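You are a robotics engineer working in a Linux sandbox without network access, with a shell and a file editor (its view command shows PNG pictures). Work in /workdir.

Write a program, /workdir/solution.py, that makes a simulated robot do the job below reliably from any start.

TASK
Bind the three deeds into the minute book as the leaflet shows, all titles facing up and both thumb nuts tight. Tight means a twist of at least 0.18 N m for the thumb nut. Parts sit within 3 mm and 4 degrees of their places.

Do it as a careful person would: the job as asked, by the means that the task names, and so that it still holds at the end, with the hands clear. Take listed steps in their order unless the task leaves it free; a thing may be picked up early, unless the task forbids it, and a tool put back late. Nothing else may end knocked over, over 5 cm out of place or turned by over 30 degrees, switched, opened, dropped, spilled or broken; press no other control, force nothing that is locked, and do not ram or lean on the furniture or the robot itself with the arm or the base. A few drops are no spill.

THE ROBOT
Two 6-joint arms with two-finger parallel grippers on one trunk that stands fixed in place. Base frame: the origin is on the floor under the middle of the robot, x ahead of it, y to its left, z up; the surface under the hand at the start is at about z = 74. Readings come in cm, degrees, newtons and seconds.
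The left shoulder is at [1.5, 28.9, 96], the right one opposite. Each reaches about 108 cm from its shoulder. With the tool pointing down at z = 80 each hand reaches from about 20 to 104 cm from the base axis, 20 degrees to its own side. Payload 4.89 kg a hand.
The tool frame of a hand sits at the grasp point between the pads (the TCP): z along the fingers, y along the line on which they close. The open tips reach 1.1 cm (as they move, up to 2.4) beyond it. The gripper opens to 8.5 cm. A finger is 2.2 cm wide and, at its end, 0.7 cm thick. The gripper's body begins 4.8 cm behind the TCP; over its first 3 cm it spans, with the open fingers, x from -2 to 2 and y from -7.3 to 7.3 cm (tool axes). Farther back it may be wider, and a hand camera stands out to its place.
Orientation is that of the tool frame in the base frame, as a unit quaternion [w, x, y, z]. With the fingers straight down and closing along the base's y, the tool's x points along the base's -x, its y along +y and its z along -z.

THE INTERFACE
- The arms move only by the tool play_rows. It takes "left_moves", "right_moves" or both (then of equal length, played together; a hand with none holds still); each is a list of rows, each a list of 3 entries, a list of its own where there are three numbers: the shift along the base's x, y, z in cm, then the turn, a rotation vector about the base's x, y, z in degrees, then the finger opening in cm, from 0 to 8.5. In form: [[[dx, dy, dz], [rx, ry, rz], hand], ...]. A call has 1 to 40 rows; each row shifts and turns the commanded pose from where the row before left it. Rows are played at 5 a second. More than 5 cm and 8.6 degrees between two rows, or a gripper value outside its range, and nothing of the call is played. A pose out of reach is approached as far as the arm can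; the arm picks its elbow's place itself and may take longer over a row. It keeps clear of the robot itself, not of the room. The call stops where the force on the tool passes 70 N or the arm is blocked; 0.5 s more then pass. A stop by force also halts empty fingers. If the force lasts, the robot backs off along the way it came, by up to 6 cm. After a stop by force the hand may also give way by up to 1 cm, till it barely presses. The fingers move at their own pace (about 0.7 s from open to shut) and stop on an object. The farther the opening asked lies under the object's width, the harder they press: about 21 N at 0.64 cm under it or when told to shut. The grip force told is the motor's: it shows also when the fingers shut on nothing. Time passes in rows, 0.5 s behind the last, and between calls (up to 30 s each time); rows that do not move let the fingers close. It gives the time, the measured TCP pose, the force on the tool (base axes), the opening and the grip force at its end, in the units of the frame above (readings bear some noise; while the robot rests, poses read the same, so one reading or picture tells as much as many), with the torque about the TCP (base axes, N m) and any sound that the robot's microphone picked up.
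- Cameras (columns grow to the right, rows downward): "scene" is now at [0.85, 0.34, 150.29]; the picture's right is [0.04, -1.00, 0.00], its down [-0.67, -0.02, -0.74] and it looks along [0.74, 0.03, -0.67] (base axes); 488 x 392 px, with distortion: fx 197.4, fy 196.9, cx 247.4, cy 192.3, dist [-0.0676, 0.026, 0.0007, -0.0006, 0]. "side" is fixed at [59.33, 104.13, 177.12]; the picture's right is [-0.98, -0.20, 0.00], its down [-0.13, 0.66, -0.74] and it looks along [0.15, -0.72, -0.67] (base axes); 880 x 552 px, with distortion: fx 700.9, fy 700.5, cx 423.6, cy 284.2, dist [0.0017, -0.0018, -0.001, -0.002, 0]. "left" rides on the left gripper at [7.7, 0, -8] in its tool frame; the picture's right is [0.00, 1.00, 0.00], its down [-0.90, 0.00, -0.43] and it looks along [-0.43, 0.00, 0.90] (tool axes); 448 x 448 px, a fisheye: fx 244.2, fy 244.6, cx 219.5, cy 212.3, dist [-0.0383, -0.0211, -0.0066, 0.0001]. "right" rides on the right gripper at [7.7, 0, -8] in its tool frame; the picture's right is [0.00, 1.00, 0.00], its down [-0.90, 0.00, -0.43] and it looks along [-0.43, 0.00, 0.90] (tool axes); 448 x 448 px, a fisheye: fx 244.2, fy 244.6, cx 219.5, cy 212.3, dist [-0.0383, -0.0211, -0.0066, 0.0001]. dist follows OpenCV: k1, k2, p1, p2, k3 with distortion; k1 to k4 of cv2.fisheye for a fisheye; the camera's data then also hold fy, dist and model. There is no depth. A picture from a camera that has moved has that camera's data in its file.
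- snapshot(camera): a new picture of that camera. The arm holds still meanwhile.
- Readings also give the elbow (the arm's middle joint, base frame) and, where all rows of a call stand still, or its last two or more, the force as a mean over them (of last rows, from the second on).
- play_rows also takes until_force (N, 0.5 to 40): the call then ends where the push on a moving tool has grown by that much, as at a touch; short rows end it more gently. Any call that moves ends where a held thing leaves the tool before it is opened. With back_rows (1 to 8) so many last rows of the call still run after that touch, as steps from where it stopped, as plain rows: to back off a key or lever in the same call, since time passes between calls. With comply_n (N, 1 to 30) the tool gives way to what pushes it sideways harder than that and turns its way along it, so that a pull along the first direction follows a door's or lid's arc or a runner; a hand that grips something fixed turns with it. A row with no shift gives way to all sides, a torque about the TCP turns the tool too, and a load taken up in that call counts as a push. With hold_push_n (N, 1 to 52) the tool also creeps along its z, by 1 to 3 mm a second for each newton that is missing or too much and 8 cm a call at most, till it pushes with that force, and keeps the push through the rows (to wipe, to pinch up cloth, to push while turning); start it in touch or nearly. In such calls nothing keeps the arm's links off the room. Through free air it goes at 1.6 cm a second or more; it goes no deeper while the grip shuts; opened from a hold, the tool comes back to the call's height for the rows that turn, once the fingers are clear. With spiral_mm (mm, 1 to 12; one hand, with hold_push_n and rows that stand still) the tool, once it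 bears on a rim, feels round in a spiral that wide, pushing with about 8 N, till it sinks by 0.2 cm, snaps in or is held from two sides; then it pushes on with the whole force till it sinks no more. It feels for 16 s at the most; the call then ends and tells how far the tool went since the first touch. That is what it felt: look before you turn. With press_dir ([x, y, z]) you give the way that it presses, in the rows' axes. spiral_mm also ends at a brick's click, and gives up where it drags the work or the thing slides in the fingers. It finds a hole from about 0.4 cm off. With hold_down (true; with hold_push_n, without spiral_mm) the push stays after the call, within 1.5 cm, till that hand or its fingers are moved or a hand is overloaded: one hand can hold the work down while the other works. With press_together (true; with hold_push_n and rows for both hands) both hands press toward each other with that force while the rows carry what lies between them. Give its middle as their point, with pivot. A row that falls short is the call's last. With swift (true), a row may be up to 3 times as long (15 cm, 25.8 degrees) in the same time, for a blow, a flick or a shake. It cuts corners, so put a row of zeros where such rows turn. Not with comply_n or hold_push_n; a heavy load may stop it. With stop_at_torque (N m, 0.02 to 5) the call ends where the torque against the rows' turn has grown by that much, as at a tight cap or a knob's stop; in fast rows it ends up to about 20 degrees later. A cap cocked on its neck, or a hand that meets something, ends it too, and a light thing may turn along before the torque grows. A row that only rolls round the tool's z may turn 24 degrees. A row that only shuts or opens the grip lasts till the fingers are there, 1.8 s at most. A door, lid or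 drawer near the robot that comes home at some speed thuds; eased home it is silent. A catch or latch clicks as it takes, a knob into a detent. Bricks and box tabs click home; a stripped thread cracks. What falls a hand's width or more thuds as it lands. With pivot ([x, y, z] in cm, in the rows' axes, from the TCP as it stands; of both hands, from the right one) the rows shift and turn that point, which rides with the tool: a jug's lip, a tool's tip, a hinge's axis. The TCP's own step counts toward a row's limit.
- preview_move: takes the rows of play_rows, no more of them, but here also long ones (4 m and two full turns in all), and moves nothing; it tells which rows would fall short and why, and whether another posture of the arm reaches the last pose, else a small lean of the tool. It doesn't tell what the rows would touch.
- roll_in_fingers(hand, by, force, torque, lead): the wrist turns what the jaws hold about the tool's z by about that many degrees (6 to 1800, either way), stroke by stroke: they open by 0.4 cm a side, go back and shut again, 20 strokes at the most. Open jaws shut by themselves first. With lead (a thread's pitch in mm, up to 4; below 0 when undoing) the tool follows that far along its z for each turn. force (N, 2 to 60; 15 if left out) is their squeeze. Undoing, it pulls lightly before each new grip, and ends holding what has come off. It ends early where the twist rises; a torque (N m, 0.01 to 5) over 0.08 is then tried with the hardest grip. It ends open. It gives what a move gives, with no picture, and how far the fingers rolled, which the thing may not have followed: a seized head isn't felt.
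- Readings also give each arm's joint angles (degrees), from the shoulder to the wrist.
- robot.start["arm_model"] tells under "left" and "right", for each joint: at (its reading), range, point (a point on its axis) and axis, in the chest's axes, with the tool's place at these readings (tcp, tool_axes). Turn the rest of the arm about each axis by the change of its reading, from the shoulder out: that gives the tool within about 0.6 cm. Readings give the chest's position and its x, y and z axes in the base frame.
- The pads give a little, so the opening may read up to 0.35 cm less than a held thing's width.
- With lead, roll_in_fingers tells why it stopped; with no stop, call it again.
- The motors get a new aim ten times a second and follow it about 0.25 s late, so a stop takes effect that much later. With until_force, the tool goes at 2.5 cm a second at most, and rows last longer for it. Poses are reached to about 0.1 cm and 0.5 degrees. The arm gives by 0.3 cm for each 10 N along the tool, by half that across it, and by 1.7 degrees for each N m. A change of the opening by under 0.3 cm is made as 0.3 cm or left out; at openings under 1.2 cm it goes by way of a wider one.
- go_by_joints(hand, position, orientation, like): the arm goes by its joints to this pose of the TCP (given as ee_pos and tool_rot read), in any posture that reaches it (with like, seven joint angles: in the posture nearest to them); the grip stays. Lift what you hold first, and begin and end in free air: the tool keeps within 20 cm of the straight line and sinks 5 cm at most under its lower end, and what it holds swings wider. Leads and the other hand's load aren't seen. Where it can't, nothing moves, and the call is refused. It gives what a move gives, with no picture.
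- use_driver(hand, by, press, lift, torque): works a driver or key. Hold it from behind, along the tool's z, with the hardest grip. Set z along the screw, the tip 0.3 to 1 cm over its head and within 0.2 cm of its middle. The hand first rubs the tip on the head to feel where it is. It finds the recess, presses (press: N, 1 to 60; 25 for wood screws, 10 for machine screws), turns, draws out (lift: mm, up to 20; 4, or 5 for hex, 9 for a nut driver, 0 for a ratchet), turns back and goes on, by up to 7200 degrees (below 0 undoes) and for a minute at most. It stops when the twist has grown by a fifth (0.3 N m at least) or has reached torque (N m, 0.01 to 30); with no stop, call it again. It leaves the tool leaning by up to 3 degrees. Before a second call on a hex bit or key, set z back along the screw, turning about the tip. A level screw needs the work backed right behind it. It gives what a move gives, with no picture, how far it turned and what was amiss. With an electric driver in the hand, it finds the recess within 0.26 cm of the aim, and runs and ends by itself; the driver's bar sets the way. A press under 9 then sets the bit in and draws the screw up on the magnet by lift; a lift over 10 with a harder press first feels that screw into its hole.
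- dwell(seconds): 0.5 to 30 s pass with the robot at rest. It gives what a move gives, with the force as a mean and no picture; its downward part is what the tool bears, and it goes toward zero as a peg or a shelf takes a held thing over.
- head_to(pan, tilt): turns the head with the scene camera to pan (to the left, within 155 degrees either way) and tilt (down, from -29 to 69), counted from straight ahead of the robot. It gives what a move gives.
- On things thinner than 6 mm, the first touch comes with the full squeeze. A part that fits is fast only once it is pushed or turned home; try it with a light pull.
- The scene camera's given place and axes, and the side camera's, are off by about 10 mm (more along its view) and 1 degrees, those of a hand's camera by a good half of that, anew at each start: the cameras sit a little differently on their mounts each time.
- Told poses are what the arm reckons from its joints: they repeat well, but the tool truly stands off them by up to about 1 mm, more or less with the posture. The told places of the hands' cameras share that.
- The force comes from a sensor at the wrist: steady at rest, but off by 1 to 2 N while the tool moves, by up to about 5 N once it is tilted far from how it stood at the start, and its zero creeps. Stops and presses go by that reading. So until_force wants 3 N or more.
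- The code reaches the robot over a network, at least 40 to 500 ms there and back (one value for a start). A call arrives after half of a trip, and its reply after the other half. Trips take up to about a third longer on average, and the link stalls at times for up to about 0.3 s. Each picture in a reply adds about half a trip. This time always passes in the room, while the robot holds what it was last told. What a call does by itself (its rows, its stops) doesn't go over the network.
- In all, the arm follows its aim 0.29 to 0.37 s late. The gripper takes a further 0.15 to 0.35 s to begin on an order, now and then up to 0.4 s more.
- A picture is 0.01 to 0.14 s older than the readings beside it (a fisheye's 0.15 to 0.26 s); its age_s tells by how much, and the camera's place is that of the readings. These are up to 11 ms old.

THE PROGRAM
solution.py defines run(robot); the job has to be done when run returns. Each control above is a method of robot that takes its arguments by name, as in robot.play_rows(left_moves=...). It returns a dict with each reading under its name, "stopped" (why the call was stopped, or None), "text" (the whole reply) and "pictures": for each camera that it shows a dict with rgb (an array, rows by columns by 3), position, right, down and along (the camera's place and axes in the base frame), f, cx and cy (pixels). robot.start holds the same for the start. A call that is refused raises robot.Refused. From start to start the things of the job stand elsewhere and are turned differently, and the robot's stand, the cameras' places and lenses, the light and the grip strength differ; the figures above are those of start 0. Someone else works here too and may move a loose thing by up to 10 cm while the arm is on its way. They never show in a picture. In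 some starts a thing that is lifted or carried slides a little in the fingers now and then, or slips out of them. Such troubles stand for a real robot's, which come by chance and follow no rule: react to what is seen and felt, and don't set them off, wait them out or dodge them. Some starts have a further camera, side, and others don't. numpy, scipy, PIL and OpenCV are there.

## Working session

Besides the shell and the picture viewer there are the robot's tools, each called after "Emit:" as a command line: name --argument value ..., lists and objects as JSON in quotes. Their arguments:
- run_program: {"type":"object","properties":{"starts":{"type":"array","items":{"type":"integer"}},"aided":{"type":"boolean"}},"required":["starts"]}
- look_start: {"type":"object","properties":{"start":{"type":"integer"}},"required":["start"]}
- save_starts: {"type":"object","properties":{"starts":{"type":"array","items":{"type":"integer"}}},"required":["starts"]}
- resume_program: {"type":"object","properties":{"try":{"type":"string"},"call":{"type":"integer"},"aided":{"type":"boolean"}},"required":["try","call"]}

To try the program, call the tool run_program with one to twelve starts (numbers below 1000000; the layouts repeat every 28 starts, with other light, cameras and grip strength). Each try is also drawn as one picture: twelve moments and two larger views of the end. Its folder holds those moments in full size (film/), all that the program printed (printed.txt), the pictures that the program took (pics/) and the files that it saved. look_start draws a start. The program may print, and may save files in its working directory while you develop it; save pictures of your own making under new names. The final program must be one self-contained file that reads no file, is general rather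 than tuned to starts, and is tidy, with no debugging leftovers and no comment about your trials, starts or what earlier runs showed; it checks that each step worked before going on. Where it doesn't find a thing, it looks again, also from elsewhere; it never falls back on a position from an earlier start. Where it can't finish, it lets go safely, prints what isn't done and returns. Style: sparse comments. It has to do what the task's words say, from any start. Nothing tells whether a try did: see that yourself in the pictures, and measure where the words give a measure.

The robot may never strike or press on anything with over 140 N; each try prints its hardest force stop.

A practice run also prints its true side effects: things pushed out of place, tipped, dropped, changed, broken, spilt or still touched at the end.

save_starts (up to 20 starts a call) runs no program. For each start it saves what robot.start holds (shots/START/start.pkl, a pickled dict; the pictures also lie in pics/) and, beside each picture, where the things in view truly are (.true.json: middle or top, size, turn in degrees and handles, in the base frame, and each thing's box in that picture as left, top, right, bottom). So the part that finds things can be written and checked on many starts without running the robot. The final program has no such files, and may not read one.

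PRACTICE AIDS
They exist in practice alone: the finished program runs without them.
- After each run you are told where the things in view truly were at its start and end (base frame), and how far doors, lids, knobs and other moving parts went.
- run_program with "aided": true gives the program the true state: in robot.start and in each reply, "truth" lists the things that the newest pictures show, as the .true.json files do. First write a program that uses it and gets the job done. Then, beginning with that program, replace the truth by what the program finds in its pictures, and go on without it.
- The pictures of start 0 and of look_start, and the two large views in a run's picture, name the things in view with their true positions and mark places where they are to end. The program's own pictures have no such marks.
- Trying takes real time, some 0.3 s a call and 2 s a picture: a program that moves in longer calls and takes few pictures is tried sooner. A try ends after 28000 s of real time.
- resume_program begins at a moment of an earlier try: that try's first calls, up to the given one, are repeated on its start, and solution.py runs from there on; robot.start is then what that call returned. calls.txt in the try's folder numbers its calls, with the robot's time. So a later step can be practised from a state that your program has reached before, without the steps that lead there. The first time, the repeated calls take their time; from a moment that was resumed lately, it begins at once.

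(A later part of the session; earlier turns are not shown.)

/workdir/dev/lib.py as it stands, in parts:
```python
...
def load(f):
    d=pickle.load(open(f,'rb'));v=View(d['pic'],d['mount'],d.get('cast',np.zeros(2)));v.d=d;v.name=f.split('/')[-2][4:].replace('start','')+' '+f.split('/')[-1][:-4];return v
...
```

```bash
cd /workdir; sed -n 309,470p runs/025_start0/printed.txt | cut -c1-260; cat dev/e17.py 2>/dev/null | head -40; ls dev
```

```text
STEP screw -4 t=464
STEP start_nut -25.57288683776297 t=464
  t=465 l [95.39  4.38 89.43] dP [ 0.   -0.05 -0.07] dR [ 0.1  0.1 -0.1] F [1.8, 0.7, -1.6] M [-0.27, 0.12, -0.21] g 3.24 0.1
  t=468 l [ 85.64   4.39 105.45] dP [ 0.1  -0.05 -0.02] dR [-0.1  0.1 -0.3] F [0.7, -0.3, 0.1] M [0.04, 0.09, 0.01] g 8.48 0.0
LOOK v042 left | yellow punched deed [86.4, 4.0, 79.7] y-95.0 t0.0 z[79.4, 80.0]; green punched deed [86.4, 4.0, 80.3] y-95.0 t0.0 z[80.0, 80.6]; blue punched deed [86.5, 4.0, 80.9] y-95.0 t0.0 z[80.6, 81.2]; red book cover [86.5, 4.0, 81.4] y-95.0 t0.0 z[81.2
FIND find_nut Found(point=([80.51, 15.58, 81.6 ]), yaw=0, score=np.float32(0.98442376)) 0.0s
FIND find_nut None 0.0s
FIND find_bar None 0.3s
  t=471 l [88.19 14.69 90.08] dP [ 0.02 -0.14  0.08] dR [-0.  -0.2 -0.4] F [0.1, -0.2, 0.5] M [0.01, -0.01, 0.0] g 3.52 0.1
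LOOK v043 left | yellow punched deed [86.4, 4.0, 79.7] y-95.0 t0.0 z[79.4, 80.0]; green punched deed [86.4, 4.0, 80.3] y-95.0 t0.0 z[80.0, 80.6]; blue punched deed [86.5, 4.0, 80.9] y-95.0 t0.0 z[80.6, 81.2]; red book cover [86.5, 4.0, 81.4] y-95.0 t0.0 z[81.2
FIND find_nut Found(point=([80.48, 15.61, 81.6 ]), yaw=0, score=np.float32(0.9290033)) 0.0s
STEP take left thumb nut t=471
  t=472 l [80.01 15.56 89.5 ] dP [-0.01 -0.1  -0.  ] dR [ 0.2 -0.1 -0.2] F [1.3, -0.6, -0.5] M [0.03, 0.11, 0.06] g 3.52 0.0
  t=473 l [80.04 15.52 86.99] dP [ 0.02 -0.14 -0.01] dR [ 0.2  0.  -0.2] F [0.9, -0.6, 0.1] M [0.05, 0.13, 0.08] g 3.52 0.1
  t=474 l [80.03 15.75 86.96] dP [ 0.01  0.09 -0.04] dR [ 0.2  0.  -0.2] F [1.0, -0.8, 0.3] M [0.07, 0.14, 0.08] g 3.52 0.0
  t=476 l [80.02 15.74 84.51] dP [-0.    0.08  0.05] dR [ 0.2  0.  -0.2] F [1.6, -0.8, 0.2] M [0.06, 0.21, 0.09] g 3.52 0.0
  t=478 l [80.02 15.74 84.52] dP [-0.    0.08  0.06] dR [ 0.2  0.  -0.2] F [1.6, -0.5, 0.5] M [0.02, 0.19, 0.08] g 2.48 20.6
  t=479 l [80.01 15.74 89.46] dP [-0.01  0.08 -0.04] dR [ 0.2  0.1 -0.2] F [1.3, -0.5, -1.5] M [0.04, 0.07, 0.05] g 2.48 20.3
  t=482 l [94.9  -0.54 88.98] dP [-0.03  0.1  -0.02] dR [ 0.2  0.  -0.2] F [1.3, -0.4, -0.5] M [0.02, 0.17, 0.05] g 2.48 20.7
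  t=483 l [94.9  -0.53 86.71] dP [-0.03  0.11 -0.01] dR [ 0.2  0.  -0.2] F [1.2, -0.5, -0.3] M [0.03, 0.17, 0.06] g 2.48 20.7
  t=484 l [94.85 -0.65 86.67] dP [-0.08 -0.01 -0.05] dR [ 0.2  0.  -0.2] F [0.6, -0.2, -0.6] M [-0.01, 0.08, 0.04] g 2.48 20.0
  t=485 l [94.98 -0.74 86.77] dP [ 0.05 -0.1   0.05] dR [ 0.2  0.  -0.2] F [0.7, -0.5, -0.6] M [0.03, 0.09, 0.07] g 2.48 21.3
  t=486 l [95.   -0.62 86.75] dP [0.07 0.02 0.03] dR [ 0.2  0.  -0.2] F [0.9, -0.5, -0.5] M [0.03, 0.11, 0.06] g 2.48 20.9
  t=487 l [94.9  -0.63 86.71] dP [-0.03  0.01 -0.01] dR [ 0.2  0.  -0.2] F [1.1, -0.4, -0.6] M [0.02, 0.14, 0.05] g 2.48 20.9
  t=488 l [94.91 -0.64 86.12] dP [-0.02  0.    0.19] dR [ 0.2 -0.1 -0.2] F [0.6, -0.5, 2.8] M [0.04, 0.18, 0.08] g 2.48 20.7
  t=490 l [94.99 -0.39 86.11] dP [-0.13 -0.01  0.18] dR [-0.3 -0.3  0.2] F [-2.6, 0.2, 2.8] M [0.0, 0.2, 0.0] g 2.48 20.9
  t=492 l [95.01 -0.4  86.12] dP [-0.11 -0.02 -0.36] dR [ 0.1  0.  -0.1] F [-1.5, -1.9, -5.4] M [0.0, 0.15, 0.0] g 2.48 20.6
  t=492 l [95.02 -0.4  86.12] dP [-0.1  -0.02 -0.01] dR [ 0.1  0.  -0.1] F [-3.0, 0.5, -0.7] M [0.02, 0.2, -0.02] g 2.48 20.6
  t=494 l [95.02 -0.4  86.12] dP [-0.1  -0.02 -0.01] dR [ 0.1  0.  -0.1] F [1.2, -0.1, -0.1] M [-0.03, 0.11, -0.03] g 3.36 0.0
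  t=496 l [94.94 -0.44 86.12] dP [-0.05  0.02 -0.01] dR [-0.2 -0.1  0.1] F [1.8, -0.8, -0.6] M [0.03, 0.16, 0.01] g 3.36 0.0
  t=497 l [94.85 -0.53 85.37] dP [-0.01  0.06  0.01] dR [-0.2 -0.1  0.1] F [1.6, -0.3, 0.2] M [0.0, 0.2, 0.01] g 3.36 0.0
  t=498 l [94.87 -0.45 85.28] dP [ 0.01  0.14 -0.08] dR [-0.1 -0.2  0.2] F [2.8, 1.8, 0.5] M [0.05, 0.18, 0.03] g 2.48 20.7
  t=499 l [94.87 -0.45 85.28] dP [-0.05  0.02 -0.08] dR [-0.1 -0.2  0.2] F [2.1, 0.9, 0.1] M [0.0, 0.17, -0.01] g 2.48 20.4
  t=501 l [94.87 -0.45 85.28] dP [-0.05  0.02 -0.08] dR [-0.1 -0.2  0.2] F [1.6, -0.3, 0.0] M [0.0, 0.19, 0.0] g 3.32 0.1
STEP spin -25.57288683776297 24 t=501
  t=502 l [94.87 -0.45 85.28] dP [-0.05  0.02 -0.08] dR [-0.1 -0.2  0.2] F [1.4, -0.5, 0.0] M [0.01, 0.16, 0.01] g 3.32 0.0
  t=544 l [94.8  -0.44 85.26] dP [-0.02 -0.01 -0.1 ] dR [ 0.1 -0.2 -0.1] F [2.0, -0.4, -0.5] M [0.0, 0.2, -0.02] g 3.32 0.0
  t=546 l [94.69 -0.74 85.33] dP [-0.09  0.08 -0.03] dR [ 0.4 -0.3 -0.1] F [1.0, -0.6, -0.1] M [0.05, 0.13, 0.1] g 3.32 0.1
  t=547 l [94.87 -0.77 85.33] dP [-0.01  0.02 -0.03] dR [ 0.3 -0.3 -0.2] F [1.0, -0.8, -0.1] M [0.06, 0.11, 0.12] g 3.32 0.1
  t=549 l [94.87 -0.79 85.34] dP [-0.01  0.   -0.02] dR [ 0.3 -0.3 -0.1] F [0.9, -2.1, 0.2] M [0.05, 0.1, 0.14] g 2.48 21.0
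  t=550 l [94.87 -0.79 85.34] dP [-0.01  0.   -0.02] dR [ 0.2 -0.3 -0.2] F [0.9, -1.9, 0.1] M [0.02, 0.1, 0.12] g 2.48 21.1
  t=554 l [95.13 -0.24 85.31] dP [-0.01  0.01 -0.05] dR [-0.1 -0.4 -0.2] F [1.3, -0.7, 0.4] M [-0.01, 0.13, -0.06] g 2.48 21.0
  t=556 l [95.13 -0.24 85.31] dP [-0.01  0.01 -0.05] dR [-0.1 -0.4 -0.2] F [1.4, -0.2, -0.2] M [-0.05, 0.12, -0.08] g 3.36 0.1
stroke False 0.02
  t=558 l [94.9  -0.43 85.41] dP [-0.01  0.04  0.05] dR [-0.  -0.1 -0.2] F [1.6, -0.2, 0.2] M [-0.01, 0.2, -0.02] g 3.36 0.0
  t=559 l [94.9  -0.43 85.4 ] dP [-0.01  0.04  0.04] dR [ 0.   0.  -0.3] F [1.9, -0.3, 0.2] M [-0.01, 0.24, -0.03] g 3.36 0.0
  t=561 l [94.89 -0.43 85.4 ] dP [-0.02  0.04  0.04] dR [ 0.   0.  -0.3] F [1.7, -0.5, 0.3] M [-0.01, 0.21, -0.02] g 2.48 21.1
  t=562 l [94.89 -0.43 85.4 ] dP [-0.03  0.02  0.04] dR [ 0.   0.  -0.3] F [1.8, -0.3, 2.2] M [-0.01, 0.19, -0.02] g 2.48 20.1
  t=563 l [94.89 -0.43 85.29] dP [-0.03  0.02 -0.07] dR [-0.  -0.1 -0.2] F [1.9, 0.1, 0.0] M [-0.06, 0.21, -0.04] g 3.36 0.1
STEP spin -25.57288683776297 4 t=563
  t=564 l [94.89 -0.42 85.3 ] dP [-0.03  0.03 -0.06] dR [-0.  -0.1 -0.2] F [1.7, 0.0, 0.4] M [-0.03, 0.22, -0.03] g 3.36 0.2
  t=572 l [94.78 -0.39 85.31] dP [-0.05  0.02 -0.05] dR [ 0.  -0.1 -0.1] F [1.9, -0.2, -0.1] M [-0.02, 0.2, -0.03] g 3.36 0.0
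  t=574 l [94.75 -0.69 85.36] dP [-0.05  0.11  0.  ] dR [ 0.4 -0.1 -0.1] F [0.8, -0.8, 0.2] M [0.05, 0.11, 0.09] g 3.36 0.0
  t=575 l [94.83 -0.7  85.31] dP [-0.06  0.07 -0.05] dR [ 0.4 -0.  -0.1] F [0.4, -1.0, 0.0] M [0.08, 0.05, 0.13] g 3.36 0.0
  t=576 l [94.83 -0.75 85.34] dP [-0.06  0.02 -0.02] dR [ 0.3 -0.1 -0.2] F [1.8, -1.2, -0.1] M [0.1, 0.08, 0.11] g 2.52 20.7
  t=577 l [94.83 -0.75 85.34] dP [-0.05 -0.01 -0.02] dR [ 0.4 -0.  -0.2] F [1.8, -1.2, -0.1] M [0.03, -0.01, 0.07] g 2.48 20.7
  t=583 l [95.11 -0.2  85.31] dP [-0.02 -0.01 -0.05] dR [-0.   0.1  0.2] F [0.7, -0.5, -0.6] M [-0.07, 0.12, 0.07] g 2.48 20.9
  t=585 l [95.1  -0.2  85.31] dP [-0.03 -0.01 -0.05] dR [ 0.  -0.4  0.1] F [1.8, -0.3, -0.9] M [-0.07, 0.15, -0.1] g 3.36 0.0
stroke False 0.17
  t=588 l [94.85 -0.67 85.3 ] dP [-0.03  0.07 -0.06] dR [ 0.1  0.2 -0.3] F [1.3, -0.5, -0.2] M [0.02, 0.15, 0.09] g 3.36 0.0
  t=589 l [94.85 -0.66 85.35] dP [-0.03  0.07 -0.01] dR [ 0.1  0.2 -0.1] F [1.2, -0.7, -0.1] M [0.05, 0.14, 0.12] g 3.36 0.1
  t=591 l [94.84 -0.72 85.32] dP [-0.04  0.01 -0.04] dR [0.1 0.2 0.1] F [0.4, -2.5, 0.4] M [-0.03, 0.09, 0.03] g 2.52 20.6
  t=592 l [94.84 -0.72 85.32] dP [-0.04 -0.01 -0.04] dR [0.1 0.2 0.1] F [1.3, -3.1, -0.2] M [-0.06, 0.08, 0.06] g 2.52 20.8
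  t=597 l [95.12 -0.19 85.29] dP [-0.02 -0.02 -0.07] dR [-0.  -0.1  0.3] F [0.6, -2.4, -0.2] M [-0.18, 0.12, 0.09] g 2.48 20.8
  t=599 l [95.12 -0.19 85.29] dP [-0.02 -0.02 -0.07] dR [-0.  -0.1  0.3] F [1.1, 0.1, -0.4] M [-0.08, 0.08, -0.07] g 3.36 0.0
stroke False 0.16
  t=602 l [94.85 -0.65 85.36] dP [-0.03  0.06  0.  ] dR [ 0.1 -0.1 -0.2] F [0.4, -0.5, -0.1] M [0.04, 0.03, 0.08] g 3.36 0.1
  t=603 l [94.84 -0.66 85.37] dP [-0.04  0.05  0.01] dR [ 0.2 -0.  -0.1] F [0.7, -0.2, -0.4] M [0.0, 0.04, 0.05] g 3.36 0.1
  t=604 l [94.83 -0.72 85.36] dP [-0.05 -0.01  0.  ] dR [ 0.1 -0.1 -0.2] F [0.5, -2.2, -0.1] M [-0.12, 0.02, 0.04] g 2.52 21.1
  t=605 l [94.83 -0.72 85.36] dP [-0.05 -0.01  0.  ] dR [ 0.1 -0.1 -0.2] F [1.7, -3.0, -0.1] M [-0.03, 0.0, 0.09] g 2.52 20.7
  t=611 l [95.11 -0.19 85.31] dP [-0.03 -0.02 -0.05] dR [-0.  -0.1  0.3] F [0.4, -0.6, 0.4] M [-0.03, 0.12, 0.08] g 2.48 20.5
  t=612 l [95.08 -0.08 85.34] dP [-0.06  0.09 -0.02] dR [-0.  -0.1  0.1] F [1.6, 0.4, -0.1] M [-0.11, 0.16, -0.12] g 3.36 0.0
stroke False 0.2
  t=614 l [95.11 -0.16 89.46] dP [-0.03  0.01 -0.04] dR [ 0.1 -0.2  0.1] F [1.7, 0.0, -0.8] M [-0.11, 0.13, -0.1] g 3.36 0.0
STEP screw 4 t=614
STEP start_nut -21.130866498674173 t=614
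  t=616 l [ 85.47   4.48 105.41] dP [-0.07  0.04 -0.06] dR [ 0.  -0.  -0.2] F [0.4, 0.0, 0.2] M [0.0, 0.04, 0.01] g 8.52 0.0
LOOK v044 left | yellow punched deed [86.5, 4.1, 79.7] y-95.0 t0.0 z[79.4, 80.0]; green punched deed [86.4, 4.1, 80.3] y-95.0 t0.0 z[80.0, 80.6]; blue punched deed [86.5, 4.1, 80.9] y-95.0 t0.0 z[80.6, 81.2]; red book cover [86.5, 4.0, 81.4] y-95.0 t0.0 z[81.2
FIND find_nut Found(point=([84.11, -6.96, 81.6 ]), yaw=0, score=np.float32(0.98645097)) 0.0s
FIND find_nut None 0.0s
FIND find_bar Found(point=([95.29,  3.52, 81.6 ]), yaw=(81.0), score=(0.13966630416151418)) 0.3s
  t=618 l [87.36 -3.41 91.8 ] dP [-0.02  0.01  0.01] dR [ 0.4  0.1 -0. ] F [0.5, -0.2, 0.8] M [0.0, 0.05, 0.03] g 3.56 0.0
LOOK v045 left | yellow punched deed [86.5, 4.1, 79.7] y-95.0 t0.0 z[79.4, 80.0]; green punched deed [86.4, 4.1, 80.3] y-95.0 t0.0 z[80.0, 80.6]; blue punched deed [86.5, 4.1, 80.9] y-95.0 t0.0 z[80.6, 81.2]; red book cover [86.5, 4.0, 81.4] y-95.0 t0.0 z[81.2
FIND find_nut Found(point=([84.17, -6.85, 81.6 ]), yaw=0, score=np.float32(0.9989051)) 0.0s
STEP take left thumb nut t=618
  t=620 l [83.67 -6.72 89.55] dP [-0.03  0.12  0.05] dR [ 0.  -0.3 -0.2] F [1.6, -0.5, 0.1] M [0.03, 0.19, 0.07] g 3.56 0.1
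  t=621 l [83.67 -6.78 86.98] dP [-0.03  0.06 -0.02] dR [ 0.1 -0.2 -0.1] F [0.9, -0.3, 0.2] M [0.0, 0.13, 0.06] g 3.56 0.1
  t=623 l [83.62 -6.8  84.44] dP [-0.08  0.04 -0.02] dR [ 0.1 -0.2 -0.1] F [1.2, -0.2, 0.5] M [-0.01, 0.17, 0.05] g 3.56 0.0
  t=625 l [83.62 -6.8  84.41] dP [-0.08  0.04 -0.05] dR [ 0.1 -0.2 -0.1] F [1.2, -0.5, 0.3] M [0.02, 0.16, 0.07] g 2.52 21.3
  t=626 l [83.69 -6.76 89.48] dP [-0.01  0.08 -0.02] dR [ 0.1 -0.2 -0.1] F [0.7, -0.3, -0.8] M [-0.01, 0.06, 0.05] g 2.52 21.4
  t=628 l [95.49  7.31 89.01] dP [-0.01  0.06  0.01] dR [ 0.1 -0.2 -0.1] F [0.7, -0.8, -0.4] M [0.05, 0.09, 0.09] g 2.52 21.1
  t=628 l [95.47  7.27 86.6 ] dP [-0.03  0.02 -0.01] dR [ 0.1 -0.2 -0.1] F [0.9, -0.3, -0.4] M [0.01, 0.11, 0.04] g 2.52 21.2
  t=630 l [95.4   7.32 86.09] dP [-0.1   0.07  0.27] dR [ 0.3 -0.2 -0.1] F [-1.6, 0.1, 4.6] M [0.16, 0.16, 0.1] g 2.52 20.5
  t=632 l [95.55  7.65 86.06] dP [-0.11  0.06  0.24] dR [-0.1 -0.3  0.2] F [-2.3, -0.7, 5.6] M [-0.08, 0.22, -0.03] g 2.52 21.0
  t=633 l [95.56  7.64 86.07] dP [-0.1   0.05 -0.3 ] dR [-0.  -0.1  0.1] F [-1.6, -0.3, -3.8] M [-0.01, 0.15, -0.03] g 2.52 21.2
  t=634 l [95.56  7.64 86.07] dP [-0.1   0.05  0.05] dR [-0.  -0.2  0.1] F [-2.0, 0.1, 2.0] M [-0.04, 0.22, -0.06] g 2.52 21.2
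  t=636 l [95.56  7.65 86.07] dP [-0.1   0.06  0.05] dR [-0.  -0.3  0.3] F [1.2, -0.2, -0.6] M [-0.05, 0.08, -0.02] g 3.36 0.1
  t=637 l [95.53  7.53 86.01] dP [-0.03  0.06 -0.01] dR [ 0.2 -0.1 -0.1] F [1.7, 0.0, 0.1] M [-0.04, 0.21, -0.01] g 3.36 0.2
  t=638 l [95.43  7.5  85.3 ] dP [-0.08  0.08 -0.06] dR [ 0.3 -0.1 -0.3] F [1.7, 0.0, 0.3] M [-0.02, 0.2, -0.02] g 3.36 0.0
  t=639 l [95.43  7.51 85.3 ] dP [-0.08  0.09 -0.06] dR [ 0.3 -0.1 -0.3] F [1.6, 0.5, 0.3] M [0.0, 0.17, 0.02] g 2.48 20.8
  t=640 l [95.43  7.51 85.3 ] dP [-0.1   0.04 -0.06] dR [ 0.3 -0.  -0.3] F [-1.4, 0.5, 0.4] M [0.02, 0.17, 0.03] g 2.48 20.4
  t=642 l [95.52  7.51 85.3 ] dP [-0.01  0.04 -0.06] dR [ 0.3 -0.  -0.3] F [1.6, -0.8, 0.5] M [0.06, 0.21, 0.07] g 3.32 0.1
STEP spin -21.130866498674173 24 t=642
  t=643 l [95.52  7.51 85.3 ] dP [-0.01  0.04 -0.06] dR [ 0.3 -0.  -0.3] F [1.6, -0.8, 0.4] M [0.06, 0.22, 0.04] g 3.32 0.0
  t=685 l [95.34  7.55 85.3 ] dP [-0.1   0.05 -0.06] dR [-0.  -0.1 -0. ] F [1.6, -1.2, -0.4] M [0.09, 0.15, 0.07] g 3.32 0.0
  t=687 l [95.4   7.16 85.32] dP [-0.03  0.05 -0.04] dR [ 0.2 -0.  -0.1] F [0.6, -0.6, 0.7] M [0.03, 0.13, 0.09] g 3.32 0.0
  t=688 l [95.49  7.16 85.29] dP [-0.04  0.01 -0.07] dR [ 0.2 -0.  -0.3] F [0.3, -0.3, 0.0] M [0.01, 0.04, 0.06] g 3.32 0.0
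  t=690 l [95.49  7.18 85.31] dP [-0.04  0.03 -0.05] dR [ 0.2 -0.  -0.3] F [0.5, -0.3, 0.0] M [0.05, 0.04, 0.08] g 2.48 20.7
  t=691 l [95.49  7.18 85.31] dP [-0.03 -0.01 -0.05] dR [ 0.2 -0.  -0.3] F [0.6, -0.4, 0.0] M [0.04, 0.05, 0.08] g 2.48 20.6
  t=696 l [95.69  7.73 85.27] dP [-0.04 -0.01 -0.09] dR [-0.1 -0.1  0.1] F [1.7, 0.5, -0.5] M [-0.09, 0.18, -0.1] g 2.48 20.3
  t=697 l [95.74  7.73 85.4 ] dP [ 0.01 -0.01  0.04] dR [-0.1 -0.1  0.1] F [1.6, -0.3, -0.5] M [-0.05, 0.15, -0.1] g 3.36 0.1
stroke False 0.0
  t=699 l [95.5   7.57 85.27] dP [-0.02  0.07 -0.09] dR [0.2 0.  0.1] F [1.2, -0.3, -1.1] M [-0.03, 0.05, 0.02] g 3.36 0.1
  t=700 l [95.49  7.53 85.28] dP [-0.03  0.02 -0.08] dR [ 0.3  0.  -0.1] F [1.5, -0.6, -0.7] M [0.01, 0.12, 0.02] g 3.36 0.1
  t=702 l [95.48  7.52 85.29] dP [-0.04  0.01 -0.07] dR [ 0.3  0.  -0.1] F [1.3, -0.8, -0.4] M [-0.03, 0.14, 0.02] g 2.48 21.3
  t=702 l [95.48  7.52 85.29] dP [-0.04  0.01 -0.07] dR [ 0.3  0.  -0.1] F [1.6, -0.9, -0.3] M [0.0, 0.17, 0.03] g 2.48 20.8
  t=704 l [95.48  7.52 85.29] dP [-0.04  0.01 -0.07] dR [ 0.3  0.  -0.1] F [1.6, -0.3, -0.2] M [0.0, 0.18, 0.01] g 3.28 0.1
STEP spin -21.130866498674173 4 t=704
  t=705 l [95.48  7.52 85.29] dP [-0.04  0.01 -0.07] dR [ 0.3  0.  -0.1] F [1.8, -0.4, -0.5] M [-0.02, 0.16, 0.0] g 3.28 0.0
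  t=713 l [95.32  7.59 85.26] dP [-0.1   0.05 -0.1 ] dR [ 0.1 -0.2 -0. ] F [1.8, -0.4, -0.5] M [-0.01, 0.16, 0.02] g 3.28 0.0
  t=715 l [95.4   7.2  85.31] dP [-0.01  0.05 -0.05] dR [ 0.4 -0.   0.2] F [1.0, 0.0, -0.4] M [-0.02, 0.08, 0.06] g 3.28 0.0
  t=716 l [95.47  7.21 85.28] dP [-0.04  0.03 -0.08] dR [0.4 0.  0.1] F [0.8, -0.3, -0.5] M [0.02, 0.08, 0.07] g 3.28 0.1
  t=717 l [95.48  7.18 85.3 ] dP [-0.03  0.   -0.06] dR [ 0.3 -0.   0. ] F [1.6, -2.3, 0.0] M [0.01, 0.02, 0.09] g 2.52 21.0
  t=718 l [95.48  7.19 85.3 ] dP [-0.03  0.   -0.06] dR [ 0.3 -0.   0. ] F [1.9, -2.2, 0.5] M [0.14, 0.11, 0.16] g 2.52 21.3
  t=724 l [95.69  7.75 85.33] dP [-0.03  0.   -0.03] dR [-0.3 -0.3  0.2] F [5.0, -2.2, -0.1] M [-0.09, 0.03, 0.04] g 2.48 20.4
  t=726 l [95.69  7.75 85.32] dP [-0.03  0.   -0.04] dR [-0.3 -0.3  0.2] F [1.3, -0.2, -0.5] M [-0.08, 0.09, -0.07] g 3.36 0.0
stroke False 0.11
  t=729 l [95.47  7.21 85.29] dP [-0.04  0.02 -0.07] dR [0.4 0.1 0.1] F [0.8, -0.8, -0.2] M [0.08, 0.1, 0.12] g 3.36 0.1
  t=730 l [95.46  7.21 85.29] dP [-0.05  0.02 -0.07] dR [ 0.4  0.1 -0. ] F [0.7, -1.0, 0.0] M [0.08, 0.1, 0.13] g 3.36 0.1
  t=732 l [95.46  7.19 85.3 ] dP [-0.05  0.   -0.06] dR [ 0.3  0.1 -0.1] F [0.6, -1.7, 0.4] M [0.14, 0.09, 0.15] g 2.48 20.6
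  t=732 l [95.46  7.19 85.3 ] dP [-0.04 -0.02 -0.06] dR [ 0.4  0.1 -0. ] F [1.0, -2.0, -0.1] M [0.02, 0.03, 0.13] g 2.48 20.4
  t=737 l [95.68  7.76 85.3 ] dP [-0.04 -0.01 -0.06] dR [-0.1 -0.2 -0. ] F [1.8, -0.4, 0.5] M [-0.04, 0.15, 0.09] g 2.48 20.0
  t=739 l [95.68  7.85 85.34] dP [-0.04  0.08 -0.02] dR [-0.1 -0.2 -0. ] F [1.9, -0.1, 0.0] M [-0.04, 0.19, -0.11] g 3.36 0.1
stroke False 0.2
  t=742 l [95.41  7.26 85.31] dP [-0.09  0.05 -0.05] dR [ 0.1  0.1 -0. ] F [1.2, -0.8, -0.2] M [0.07, 0.13, 0.14] g 3.36 0.1
  t=743 l [95.43  7.26 85.34] dP [-0.07  0.05 -0.02] dR [-0.   0.1 -0.2] F [1.1, -0.5, 0.0] M [0.03, 0.14, 0.09] g 3.36 0.0
  t=744 l [95.43  7.21 85.35] dP [-0.07  0.   -0.01] dR [-0.   0.1 -0.2] F [2.8, -3.1, 0.0] M [0.07, 0.13, 0.12] g 2.48 20.9
  t=745 l [95.43  7.21 85.35] dP [-0.06 -0.02 -0.01] dR [-0.   0.1 -0.2] F [1.3, -3.0, 0.7] M [-0.06, 0.15, 0.1] g 2.48 20.9
  t=751 l [95.65  7.82 85.31] dP [-0.06  0.03 -0.05] dR [-0.1 -0.   0.2] F [1.3, -1.0, 0.4] M [-0.03, 0.19, 0.02] g 2.48 21.2
  t=752 l [95.66  7.82 85.3 ] dP [-0.05  0.03 -0.06] dR [-0.1 -0.  -0.2] F [1.6, -0.3, -0.1] M [-0.02, 0.15, -0.09] g 3.36 0.2
stroke False 0.11
  t=754 l [95.65  7.83 89.4 ] dP [-0.06  0.04 -0.1 ] dR [-0.1 -0.  -0.2] F [2.1, 0.0, -1.2] M [-0.13, 0.18, -0.13] g 3.36 0.1
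  t=755 l [ 95.64   7.83 103.89] dP [-0.07  0.04 -0.11] dR [-0.1  0.1 -0.2] F [1.5, -0.1, -1.0] M [-0.1, 0.11, -0.08] g 3.36 0.0
  t=759 l [ 54.93  50.01 111.92] dP [-0.07  0.01 -0.08] dR [ 0.2 -0.2 -0.2] F [0.3, -0.2, -0.1] M [0.02, 0.01, 0.02] g 3.36 0.1
The deeds are bound and both nuts are tight.
def run(robot):
    job=Binder(robot);L=job.left
    job.look_over(20)
    t=TRUTH['clamp bar'];c=np.array(t['centre']);az=t['yaw']%180-90
    T=leaning(az,25);P=pinch(at(c,75)+.3*toward(az),T,0)
    L.sweep(P+10*UP,T,gap=0);L.travel((P+2*UP,T));L.look()
    print(L.touch(P-.4*UP,force=4,step=.25));L.look()
    L.shift(-.1*UP)
    L.shift(-1.5*toward(az),step=.3);L.look()
    L.shift(-1.5*toward(az),step=.3);L.look()
    L.rise(90);L.look()
build.sh
dbg.py
dbg2.py
e1.py
e10.py
e11.py
e12.py
e13.py
e14.py
e15.py
e16.py
e17.py
e2.py
e3.py
e4.py
e5.py
e6.py
e7.py
e8.py
e9.py
fake.py
ik0.py
kin.py
lay.py
lib.py
lib0.py
lib1.py
lib2.py
lib3.py
lib4.py
lib5.py
lib6.py
mont.py
rect.py
t1.py
t10.py
t11.py
t12.py
t13.py
t14.py
t15.py
t16.py
t17.py
t18.py
t19.py
t2.py
t3.py
t4.py
t5.py
t6.py
t7.py
t8.py
t9.py
vis0.py
```

```bash
cd /workdir; sed -n 296,325p runs/025_start7/printed.txt | cut -c1-330; for s in 0 22 7; do echo; awk '$2>540 && $2<625' runs/025_start$s/calls.txt | tr '\n' ';'; done
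```

```text
  t=494 l [94.92 15.52 85.38] dP [-0.   -0.    0.02] dR [ 0.3  0.1 -0.1] F [-0.6, 1.9, -0.3] M [0.1, -0.11, 0.1] g 2.48 40.4
  t=495 l [94.92 15.52 85.38] dP [-0.   -0.    0.02] dR [ 0.3  0.1 -0.1] F [-1.1, -0.2, -1.1] M [0.07, -0.13, 0.08] g 3.26 0.1
STEP spin -16.538874307140418 24 t=495
  t=496 l [94.92 15.52 85.38] dP [-0.   -0.    0.02] dR [ 0.3  0.1 -0.1] F [-1.1, -0.2, -1.0] M [0.07, -0.12, 0.09] g 3.26 0.1
  t=540 l [94.81 15.52 85.35] dP [-0.01 -0.03 -0.01] dR [ 0.  -0.  -0.1] F [-1.3, -0.3, -0.7] M [0.08, -0.14, 0.09] g 3.26 0.1
  t=542 l [94.79 15.09 85.31] dP [-0.06 -0.07 -0.05] dR [-0.1  0.1 -0.4] F [-1.1, -0.4, -0.8] M [0.16, -0.15, -0.01] g 3.26 0.1
  t=543 l [94.89 15.16 85.34] dP [-0.05 -0.05 -0.02] dR [ 0.   0.1 -0.5] F [-1.1, -0.3, -0.8] M [0.16, -0.14, -0.01] g 3.26 0.0
  t=545 l [94.89 15.17 85.36] dP [-0.05 -0.04 -0.  ] dR [ 0.1  0.1 -0.1] F [-0.4, -0.7, -0.8] M [0.32, -0.19, 0.04] g 2.48 40.7
  t=546 l [94.89 15.17 85.36] dP [-0.06 -0.02 -0.  ] dR [0.1 0.2 0.1] F [-0.2, -0.4, -0.6] M [0.39, -0.12, 0.05] g 2.48 40.7
  t=549 l [94.89 15.49 85.36] dP [0. 0. 0.] dR [0. 0. 0.] F [-1.1, 0.4, -1.0] M [0.1, -0.14, -0.1] g 2.48 40.8 NOTOK q [  7  57   0  63 155  86  -6] stopped in row 11 (left hand): the torque grew by the amount asked; the commanded pose is now the measured one
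  t=551 l [94.89 15.48 85.35] dP [ 0.   -0.01 -0.01] dR [-0.1 -0.1  0.6] F [-1.3, -0.4, -1.1] M [0.08, -0.18, 0.08] g 3.33 0.0
stroke True -0.18
  t=553 l [94.91 15.21 85.38] dP [-0.01  0.04  0.02] dR [-0.1 -0.3  0.4] F [-1.6, -0.7, -1.2] M [0.21, -0.22, 0.0] g 3.33 0.1
  t=554 l [94.91 15.21 85.37] dP [-0.04  0.02  0.01] dR [ 0.2 -0.1  0.3] F [-1.3, -0.7, -1.3] M [0.22, -0.2, 0.01] g 3.33 0.0
  t=556 l [94.92 15.19 85.38] dP [-0.03  0.    0.02] dR [ 0.2 -0.2  0.4] F [-2.0, -1.5, -1.3] M [0.0, -0.23, -0.01] g 2.48 41.2
  t=557 l [94.92 15.19 85.38] dP [-0.03 -0.01  0.02] dR [ 0.2 -0.2  0.4] F [-0.5, -1.7, -1.0] M [0.45, -0.12, 0.13] g 2.48 40.0
  t=558 l [94.93 15.23 85.37] dP [0. 0. 0.] dR [0. 0. 0.] F [-0.4, -0.1, -1.0] M [0.16, -0.2, -0.18] g 2.48 40.9 NOTOK q [ 13  61   0  55 146 108  28] stopped in row 3 (left hand): the torque grew by the amount asked; the commanded pose is now the measured one
  t=560 l [94.93 15.23 85.38] dP [0.   0.   0.01] dR [ 0.  -0.   0.4] F [-1.0, -0.3, -1.0] M [0.15, -0.13, -0.01] g 3.37 0.0
stroke True -0.17
  t=561 l [94.87 15.21 85.38] dP [-0.07  0.01  0.01] dR [-0.1 -0.1  0.7] F [-1.0, -0.2, -0.8] M [0.15, -0.11, -0.02] g 3.37 0.0
  t=562 l [94.87 15.2  85.4 ] dP [-0.07 -0.    0.04] dR [-0.2  0.1  0.7] F [-1.1, -0.5, -1.1] M [0.2, -0.16, -0.01] g 3.37 0.1
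  t=564 l [94.87 15.19 85.41] dP [-0.07 -0.01  0.05] dR [-0.2  0.1  0.7] F [-2.2, -1.1, -0.3] M [0.07, -0.14, -0.03] g 2.48 41.3
  t=565 l [94.87 15.19 85.41] dP [-0.06 -0.03  0.05] dR [-0.2  0.1  0.7] F [-1.1, -1.2, 0.0] M [0.34, -0.08, 0.1] g 2.48 40.6
  t=566 l [94.86 15.2  85.42] dP [0. 0. 0.] dR [0. 0. 0.] F [-0.9, -0.8, -0.4] M [0.23, -0.11, -0.23] g 2.48 40.9 NOTOK q [ 14  61   0  54 144 110  31] stopped in row 2 (left hand): the torque grew by the amount asked; the commanded pose is now the measured one
  t=568 l [94.86 15.19 85.41] dP [ 0.   -0.01 -0.01] dR [-0.  -0.   0.8] F [-0.7, -0.4, -0.8] M [0.16, -0.09, 0.0] g 3.33 0.0
stroke True -0.23
  t=569 l [94.89 15.22 89.48] dP [ 0.03  0.02 -0.02] dR [-0.  -0.   0.8] F [-1.1, -0.6, -1.1] M [0.19, -0.17, 0.0] g 3.33 0.0
STEP screw 4 t=569
STEP start_nut -11.656832453612992 t=569
  t=571 l [ 86.21  20.13 105.24] dP [-0.04 -0.05  0.02] dR [ 0.2 -0.5  0.8] F [-0.8, -0.7, -0.5] M [0.12, -0.1, 0.02] g 8.53 0.0

274 544.3 s play_rows;275 546.2 s play_rows;276 547.2 s play_rows;277 548.7 s play_rows;278 549.6 s play_rows;279 554.5 s play_rows;280 556.4 s play_rows;281 558.3 s play_rows;282 559.2 s play_rows;283 560.8 s play_rows;284 561.7 s play_rows;285 563.2 s play_rows;286 564.1 s play_rows;287 571.9 s play_rows;288 573.8 s play_rows;289 574.7 s play_rows;290 576.3 s play_rows;291 577.2 s play_rows;292 583.3 s play_rows;293 584.8 s play_rows;294 587.9 s play_rows;295 589.1 s play_rows;296 590.6 s play_rows;297 591.5 s play_rows;298 596.8 s play_rows;299 598.7 s play_rows;300 601.9 s play_rows;301 602.8 s play_rows;302 604.3 s play_rows;303 605.2 s play_rows;304 610.9 s play_rows;305 612.4 s play_rows;306 613.6 s play_rows;307 616.3 s play_rows;308 616.4 s snapshot;309 618.5 s play_rows;310 618.6 s snapshot;311 620.2 s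 play_rows;312 621.3 s play_rows;313 623.2 s play_rows;314 624.7 s play_rows;
252 541.5 s play_rows;253 543.4 s play_rows;254 544.5 s play_rows;255 546.3 s play_rows;256 547.3 s play_rows;257 548.9 s play_rows;258 549.8 s play_rows;259 557.6 s play_rows;260 559.6 s play_rows;261 560.6 s play_rows;262 562.2 s play_rows;263 563.2 s play_rows;264 569.1 s play_rows;265 570.7 s play_rows;266 573.3 s play_rows;267 574.3 s play_rows;268 575.9 s play_rows;269 576.9 s play_rows;270 584.3 s play_rows;271 585.9 s play_rows;272 588.7 s play_rows;273 589.7 s play_rows;274 591.5 s play_rows;275 592.5 s play_rows;276 598.2 s play_rows;277 600.0 s play_rows;278 601.2 s play_rows;279 603.4 s play_rows;280 603.5 s snapshot;281 606.2 s play_rows;282 606.3 s snapshot;283 608.2 s play_rows;284 609.2 s play_rows;285 611.2 s play_rows;286 612.8 s play_rows;287 614.0 s play_rows;288 615.6 s play_rows;289 616.6 s play_rows;290 617.6 s play_rows;291 618.6 s play_rows;292 620.0 s play_rows;293 622.0 s play_rows;294 623.2 s play_rows;295 624.2 s play_rows;
235 541.9 s play_rows;236 543.0 s play_rows;237 544.6 s play_rows;238 545.7 s play_rows;239 549.2 s play_rows;240 550.9 s play_rows;241 553.0 s play_rows;242 554.0 s play_rows;243 555.7 s play_rows;244 556.8 s play_rows;245 558.1 s play_rows;246 559.8 s play_rows;247 560.9 s play_rows;248 562.0 s play_rows;249 563.9 s play_rows;250 564.9 s play_rows;251 566.0 s play_rows;252 567.7 s play_rows;253 569.0 s play_rows;254 571.1 s play_rows;255 572.1 s play_rows;256 572.4 s snapshot;257 574.8 s play_rows;258 575.0 s snapshot;259 577.0 s play_rows;260 578.1 s play_rows;261 579.2 s play_rows;262 581.3 s play_rows;263 583.0 s play_rows;264 584.2 s play_rows;265 586.4 s play_rows;266 587.5 s play_rows;267 589.0 s play_rows;268 591.0 s play_rows;269 592.3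 s play_rows;270 593.4 s play_rows;271 595.1 s play_rows;272 596.6 s play_rows;273 597.7 s play_rows;274 599.5 s play_rows;275 600.6 s play_rows;276 602.3 s play_rows;277 603.4 s play_rows;278 612.3 s play_rows;279 621.2 s play_rows;
```

```bash
cd /workdir; grep -l state.pkl dev/e*.py; cat dev/e15.py; echo ----; cat dev/e14.py; python3 - <<'E'
import pickle
for s in (0,7,22):
    d=pickle.load(open(f'/workdir/runs/025_start{s}/state.pkl','rb'));print(d['job'])
d=pickle.load(open('/workdir/runs/025_start0/v044.pkl','rb'));print([t for t in d['truth'] if 'nut' in t['name']])
E
```

```text
def run(robot):
    VERB[0]=0;setup(robot)
    goto(leaning(40,0));L.grip(0);print('base',mz(8).round(2),yaw(),L.read('grip_force'))
    for k in range(22):
        L.move(*about(-4));m=mz(2);print(k,m.round(2),m.mean().round(3),yaw0(),L.read('contact_force'))
    print('vertical hard',yaw())
    undo(leaning(-25,0));goto(leaning(40,0));L.grip(2.38);print(L.read('grip_force'));L.move(*about(-80,per=4));print('vertical weak',yaw(),L.read('grip_force'))
    undo(leaning(-25,0));goto(leaning(40,35));L.grip(2.38);print(L.read('grip_force'));L.move(*about(-80,per=4));print('tilted weak',yaw(),L.read('grip_force'))
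    L.grip(3.3);T=leaning(30,35)
    for F in (20,30,45):
        L.move((pinch(at(p,84.7)+[0,0,0],T,1.9),T));L.grip(1.9);L.move((L.P+[0,0,-1],T),step=.2,until_force=5)
        L.move((L.P,T),(L.P,T),(L.P,T),(L.P,T),*about(-50,per=3),hold_push_n=F,press_dir=[0,0,-1]);print('top',F,yaw(),L.read('contact_force'),L.read('torque'),L.read('finger_gap'),L.reply['stopped'],L.reply['text'][-200:])
        L.P,L.T=L.measured();L.move((at(L.P,87.5),L.T))
    L.move((L.P,DOWN));goto(DOWN)
    r=robot.roll_in_fingers(hand='left',by=90,force=60,torque=.45,lead=1);print(r['text'][-500:],yaw())
----
def run(robot):
    VERB[0]=0
    L,R,p,Q,T=prelude(robot);print(nutz(robot,L));VERB[0]=1
    Q=Q+[-.13,-.05,0];p=p+[-.05,-.05,0]
    L.move((Q,T));L.move((Q+[0,0,-.9],T),step=.25)
    def about(a,dz=0,per=8):
        P,T=L.P,L.T;n=int(np.ceil(abs(a)/per))
        return [(at(p,0)+rot(z=a*k/n)@(P-at(p,0))+[0,0,dz*k/n],rot(z=a*k/n)@T) for k in range(1,n+1)]
    L.move(*about(-40),turn=8.5);print(nutz(robot,L))
    L.shift([0,0,.6],step=.2);print('pull',nutz(robot,L));L.shift([0,0,-.4],step=.2)
    L.grip(3.3);L.move(*about(40),turn=8.5)
    C=pinch(at(p,82.85),T,2.5)+[.2,0,0];L.move((C,T));L.grip(0);L.look('n');L.grip(3.3)
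    for A,n,Lh in ((.6,8,1.1),(.7,8,1.1),(.7,8,1.1),(.7,6,1.3),(.7,8,1.1),(.7,8,1.1)):
        way=[(C+[Lh*np.cos(t),A*np.clip(1.6*np.sin(t),-1,1),0],T) for t in np.arange(0,4*n+1)*2*np.pi/n]
        L.move(*way,(C,T));print(A,n,nutz(robot,L))
    L.look('n')
    for s in range(8):
        L.move(*about(40 if s==0 else 80),turn=8.5);L.grip(0)
        ok=L.move(*about(-80,per=4),turn=8.5,stop_at_torque=.25);print(nutz(robot,L))
        if not ok: break
        L.grip(3.3)
    L.grip(0);print(L.reply['text'])
    for k in range(12):
        L.move(*about(-3),turn=8.5);print(nutz(robot,L))
    L.grip(3.3);print(nutz(robot,L))
{'book': array([86.44874753,  3.97993744, 79.4       ]), 'yaw': np.float64(-4.739544252948358), 'B': array([[ 0.9965806 ,  0.08262635,  0.        ],
       [-0.08262635,  0.9965806 , -0.        ],
       [-0.        ,  0.        ,  1.        ]])}
{'book': array([86.450683  , 20.16580174, 79.4       ]), 'yaw': np.float64(-4.4909819838138265), 'B': array([[ 0.99692967,  0.07830219,  0.        ],
       [-0.07830219,  0.99692967, -0.        ],
       [-0.        ,  0.        ,  1.        ]])}
{'book': array([87.90430078, 15.9790499 , 79.4       ]), 'yaw': np.float64(-5.148079036581935), 'B': array([[ 0.99596612,  0.08973008,  0.        ],
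       [-0.08973008,  0.99596612, -0.        ],
       [-0.        ,  0.        ,  1.        ]])}
[{'name': 'thumb nut', 'centre': [95.3, -0.6, 83.4], 'size': [2.5, 2.5, 1.6], 'yaw': -126.0, 'tilt': 0, 'foot_top_z': [82.6, 84.2]}, {'name': 'thumb nut', 'centre': [84.2, -6.8, 82.4], 'size': [2.5, 2.5, 1.6], 'yaw': 15.0, 'tilt': 0, 'foot_top_z': [81.6, 83.2]}]
```

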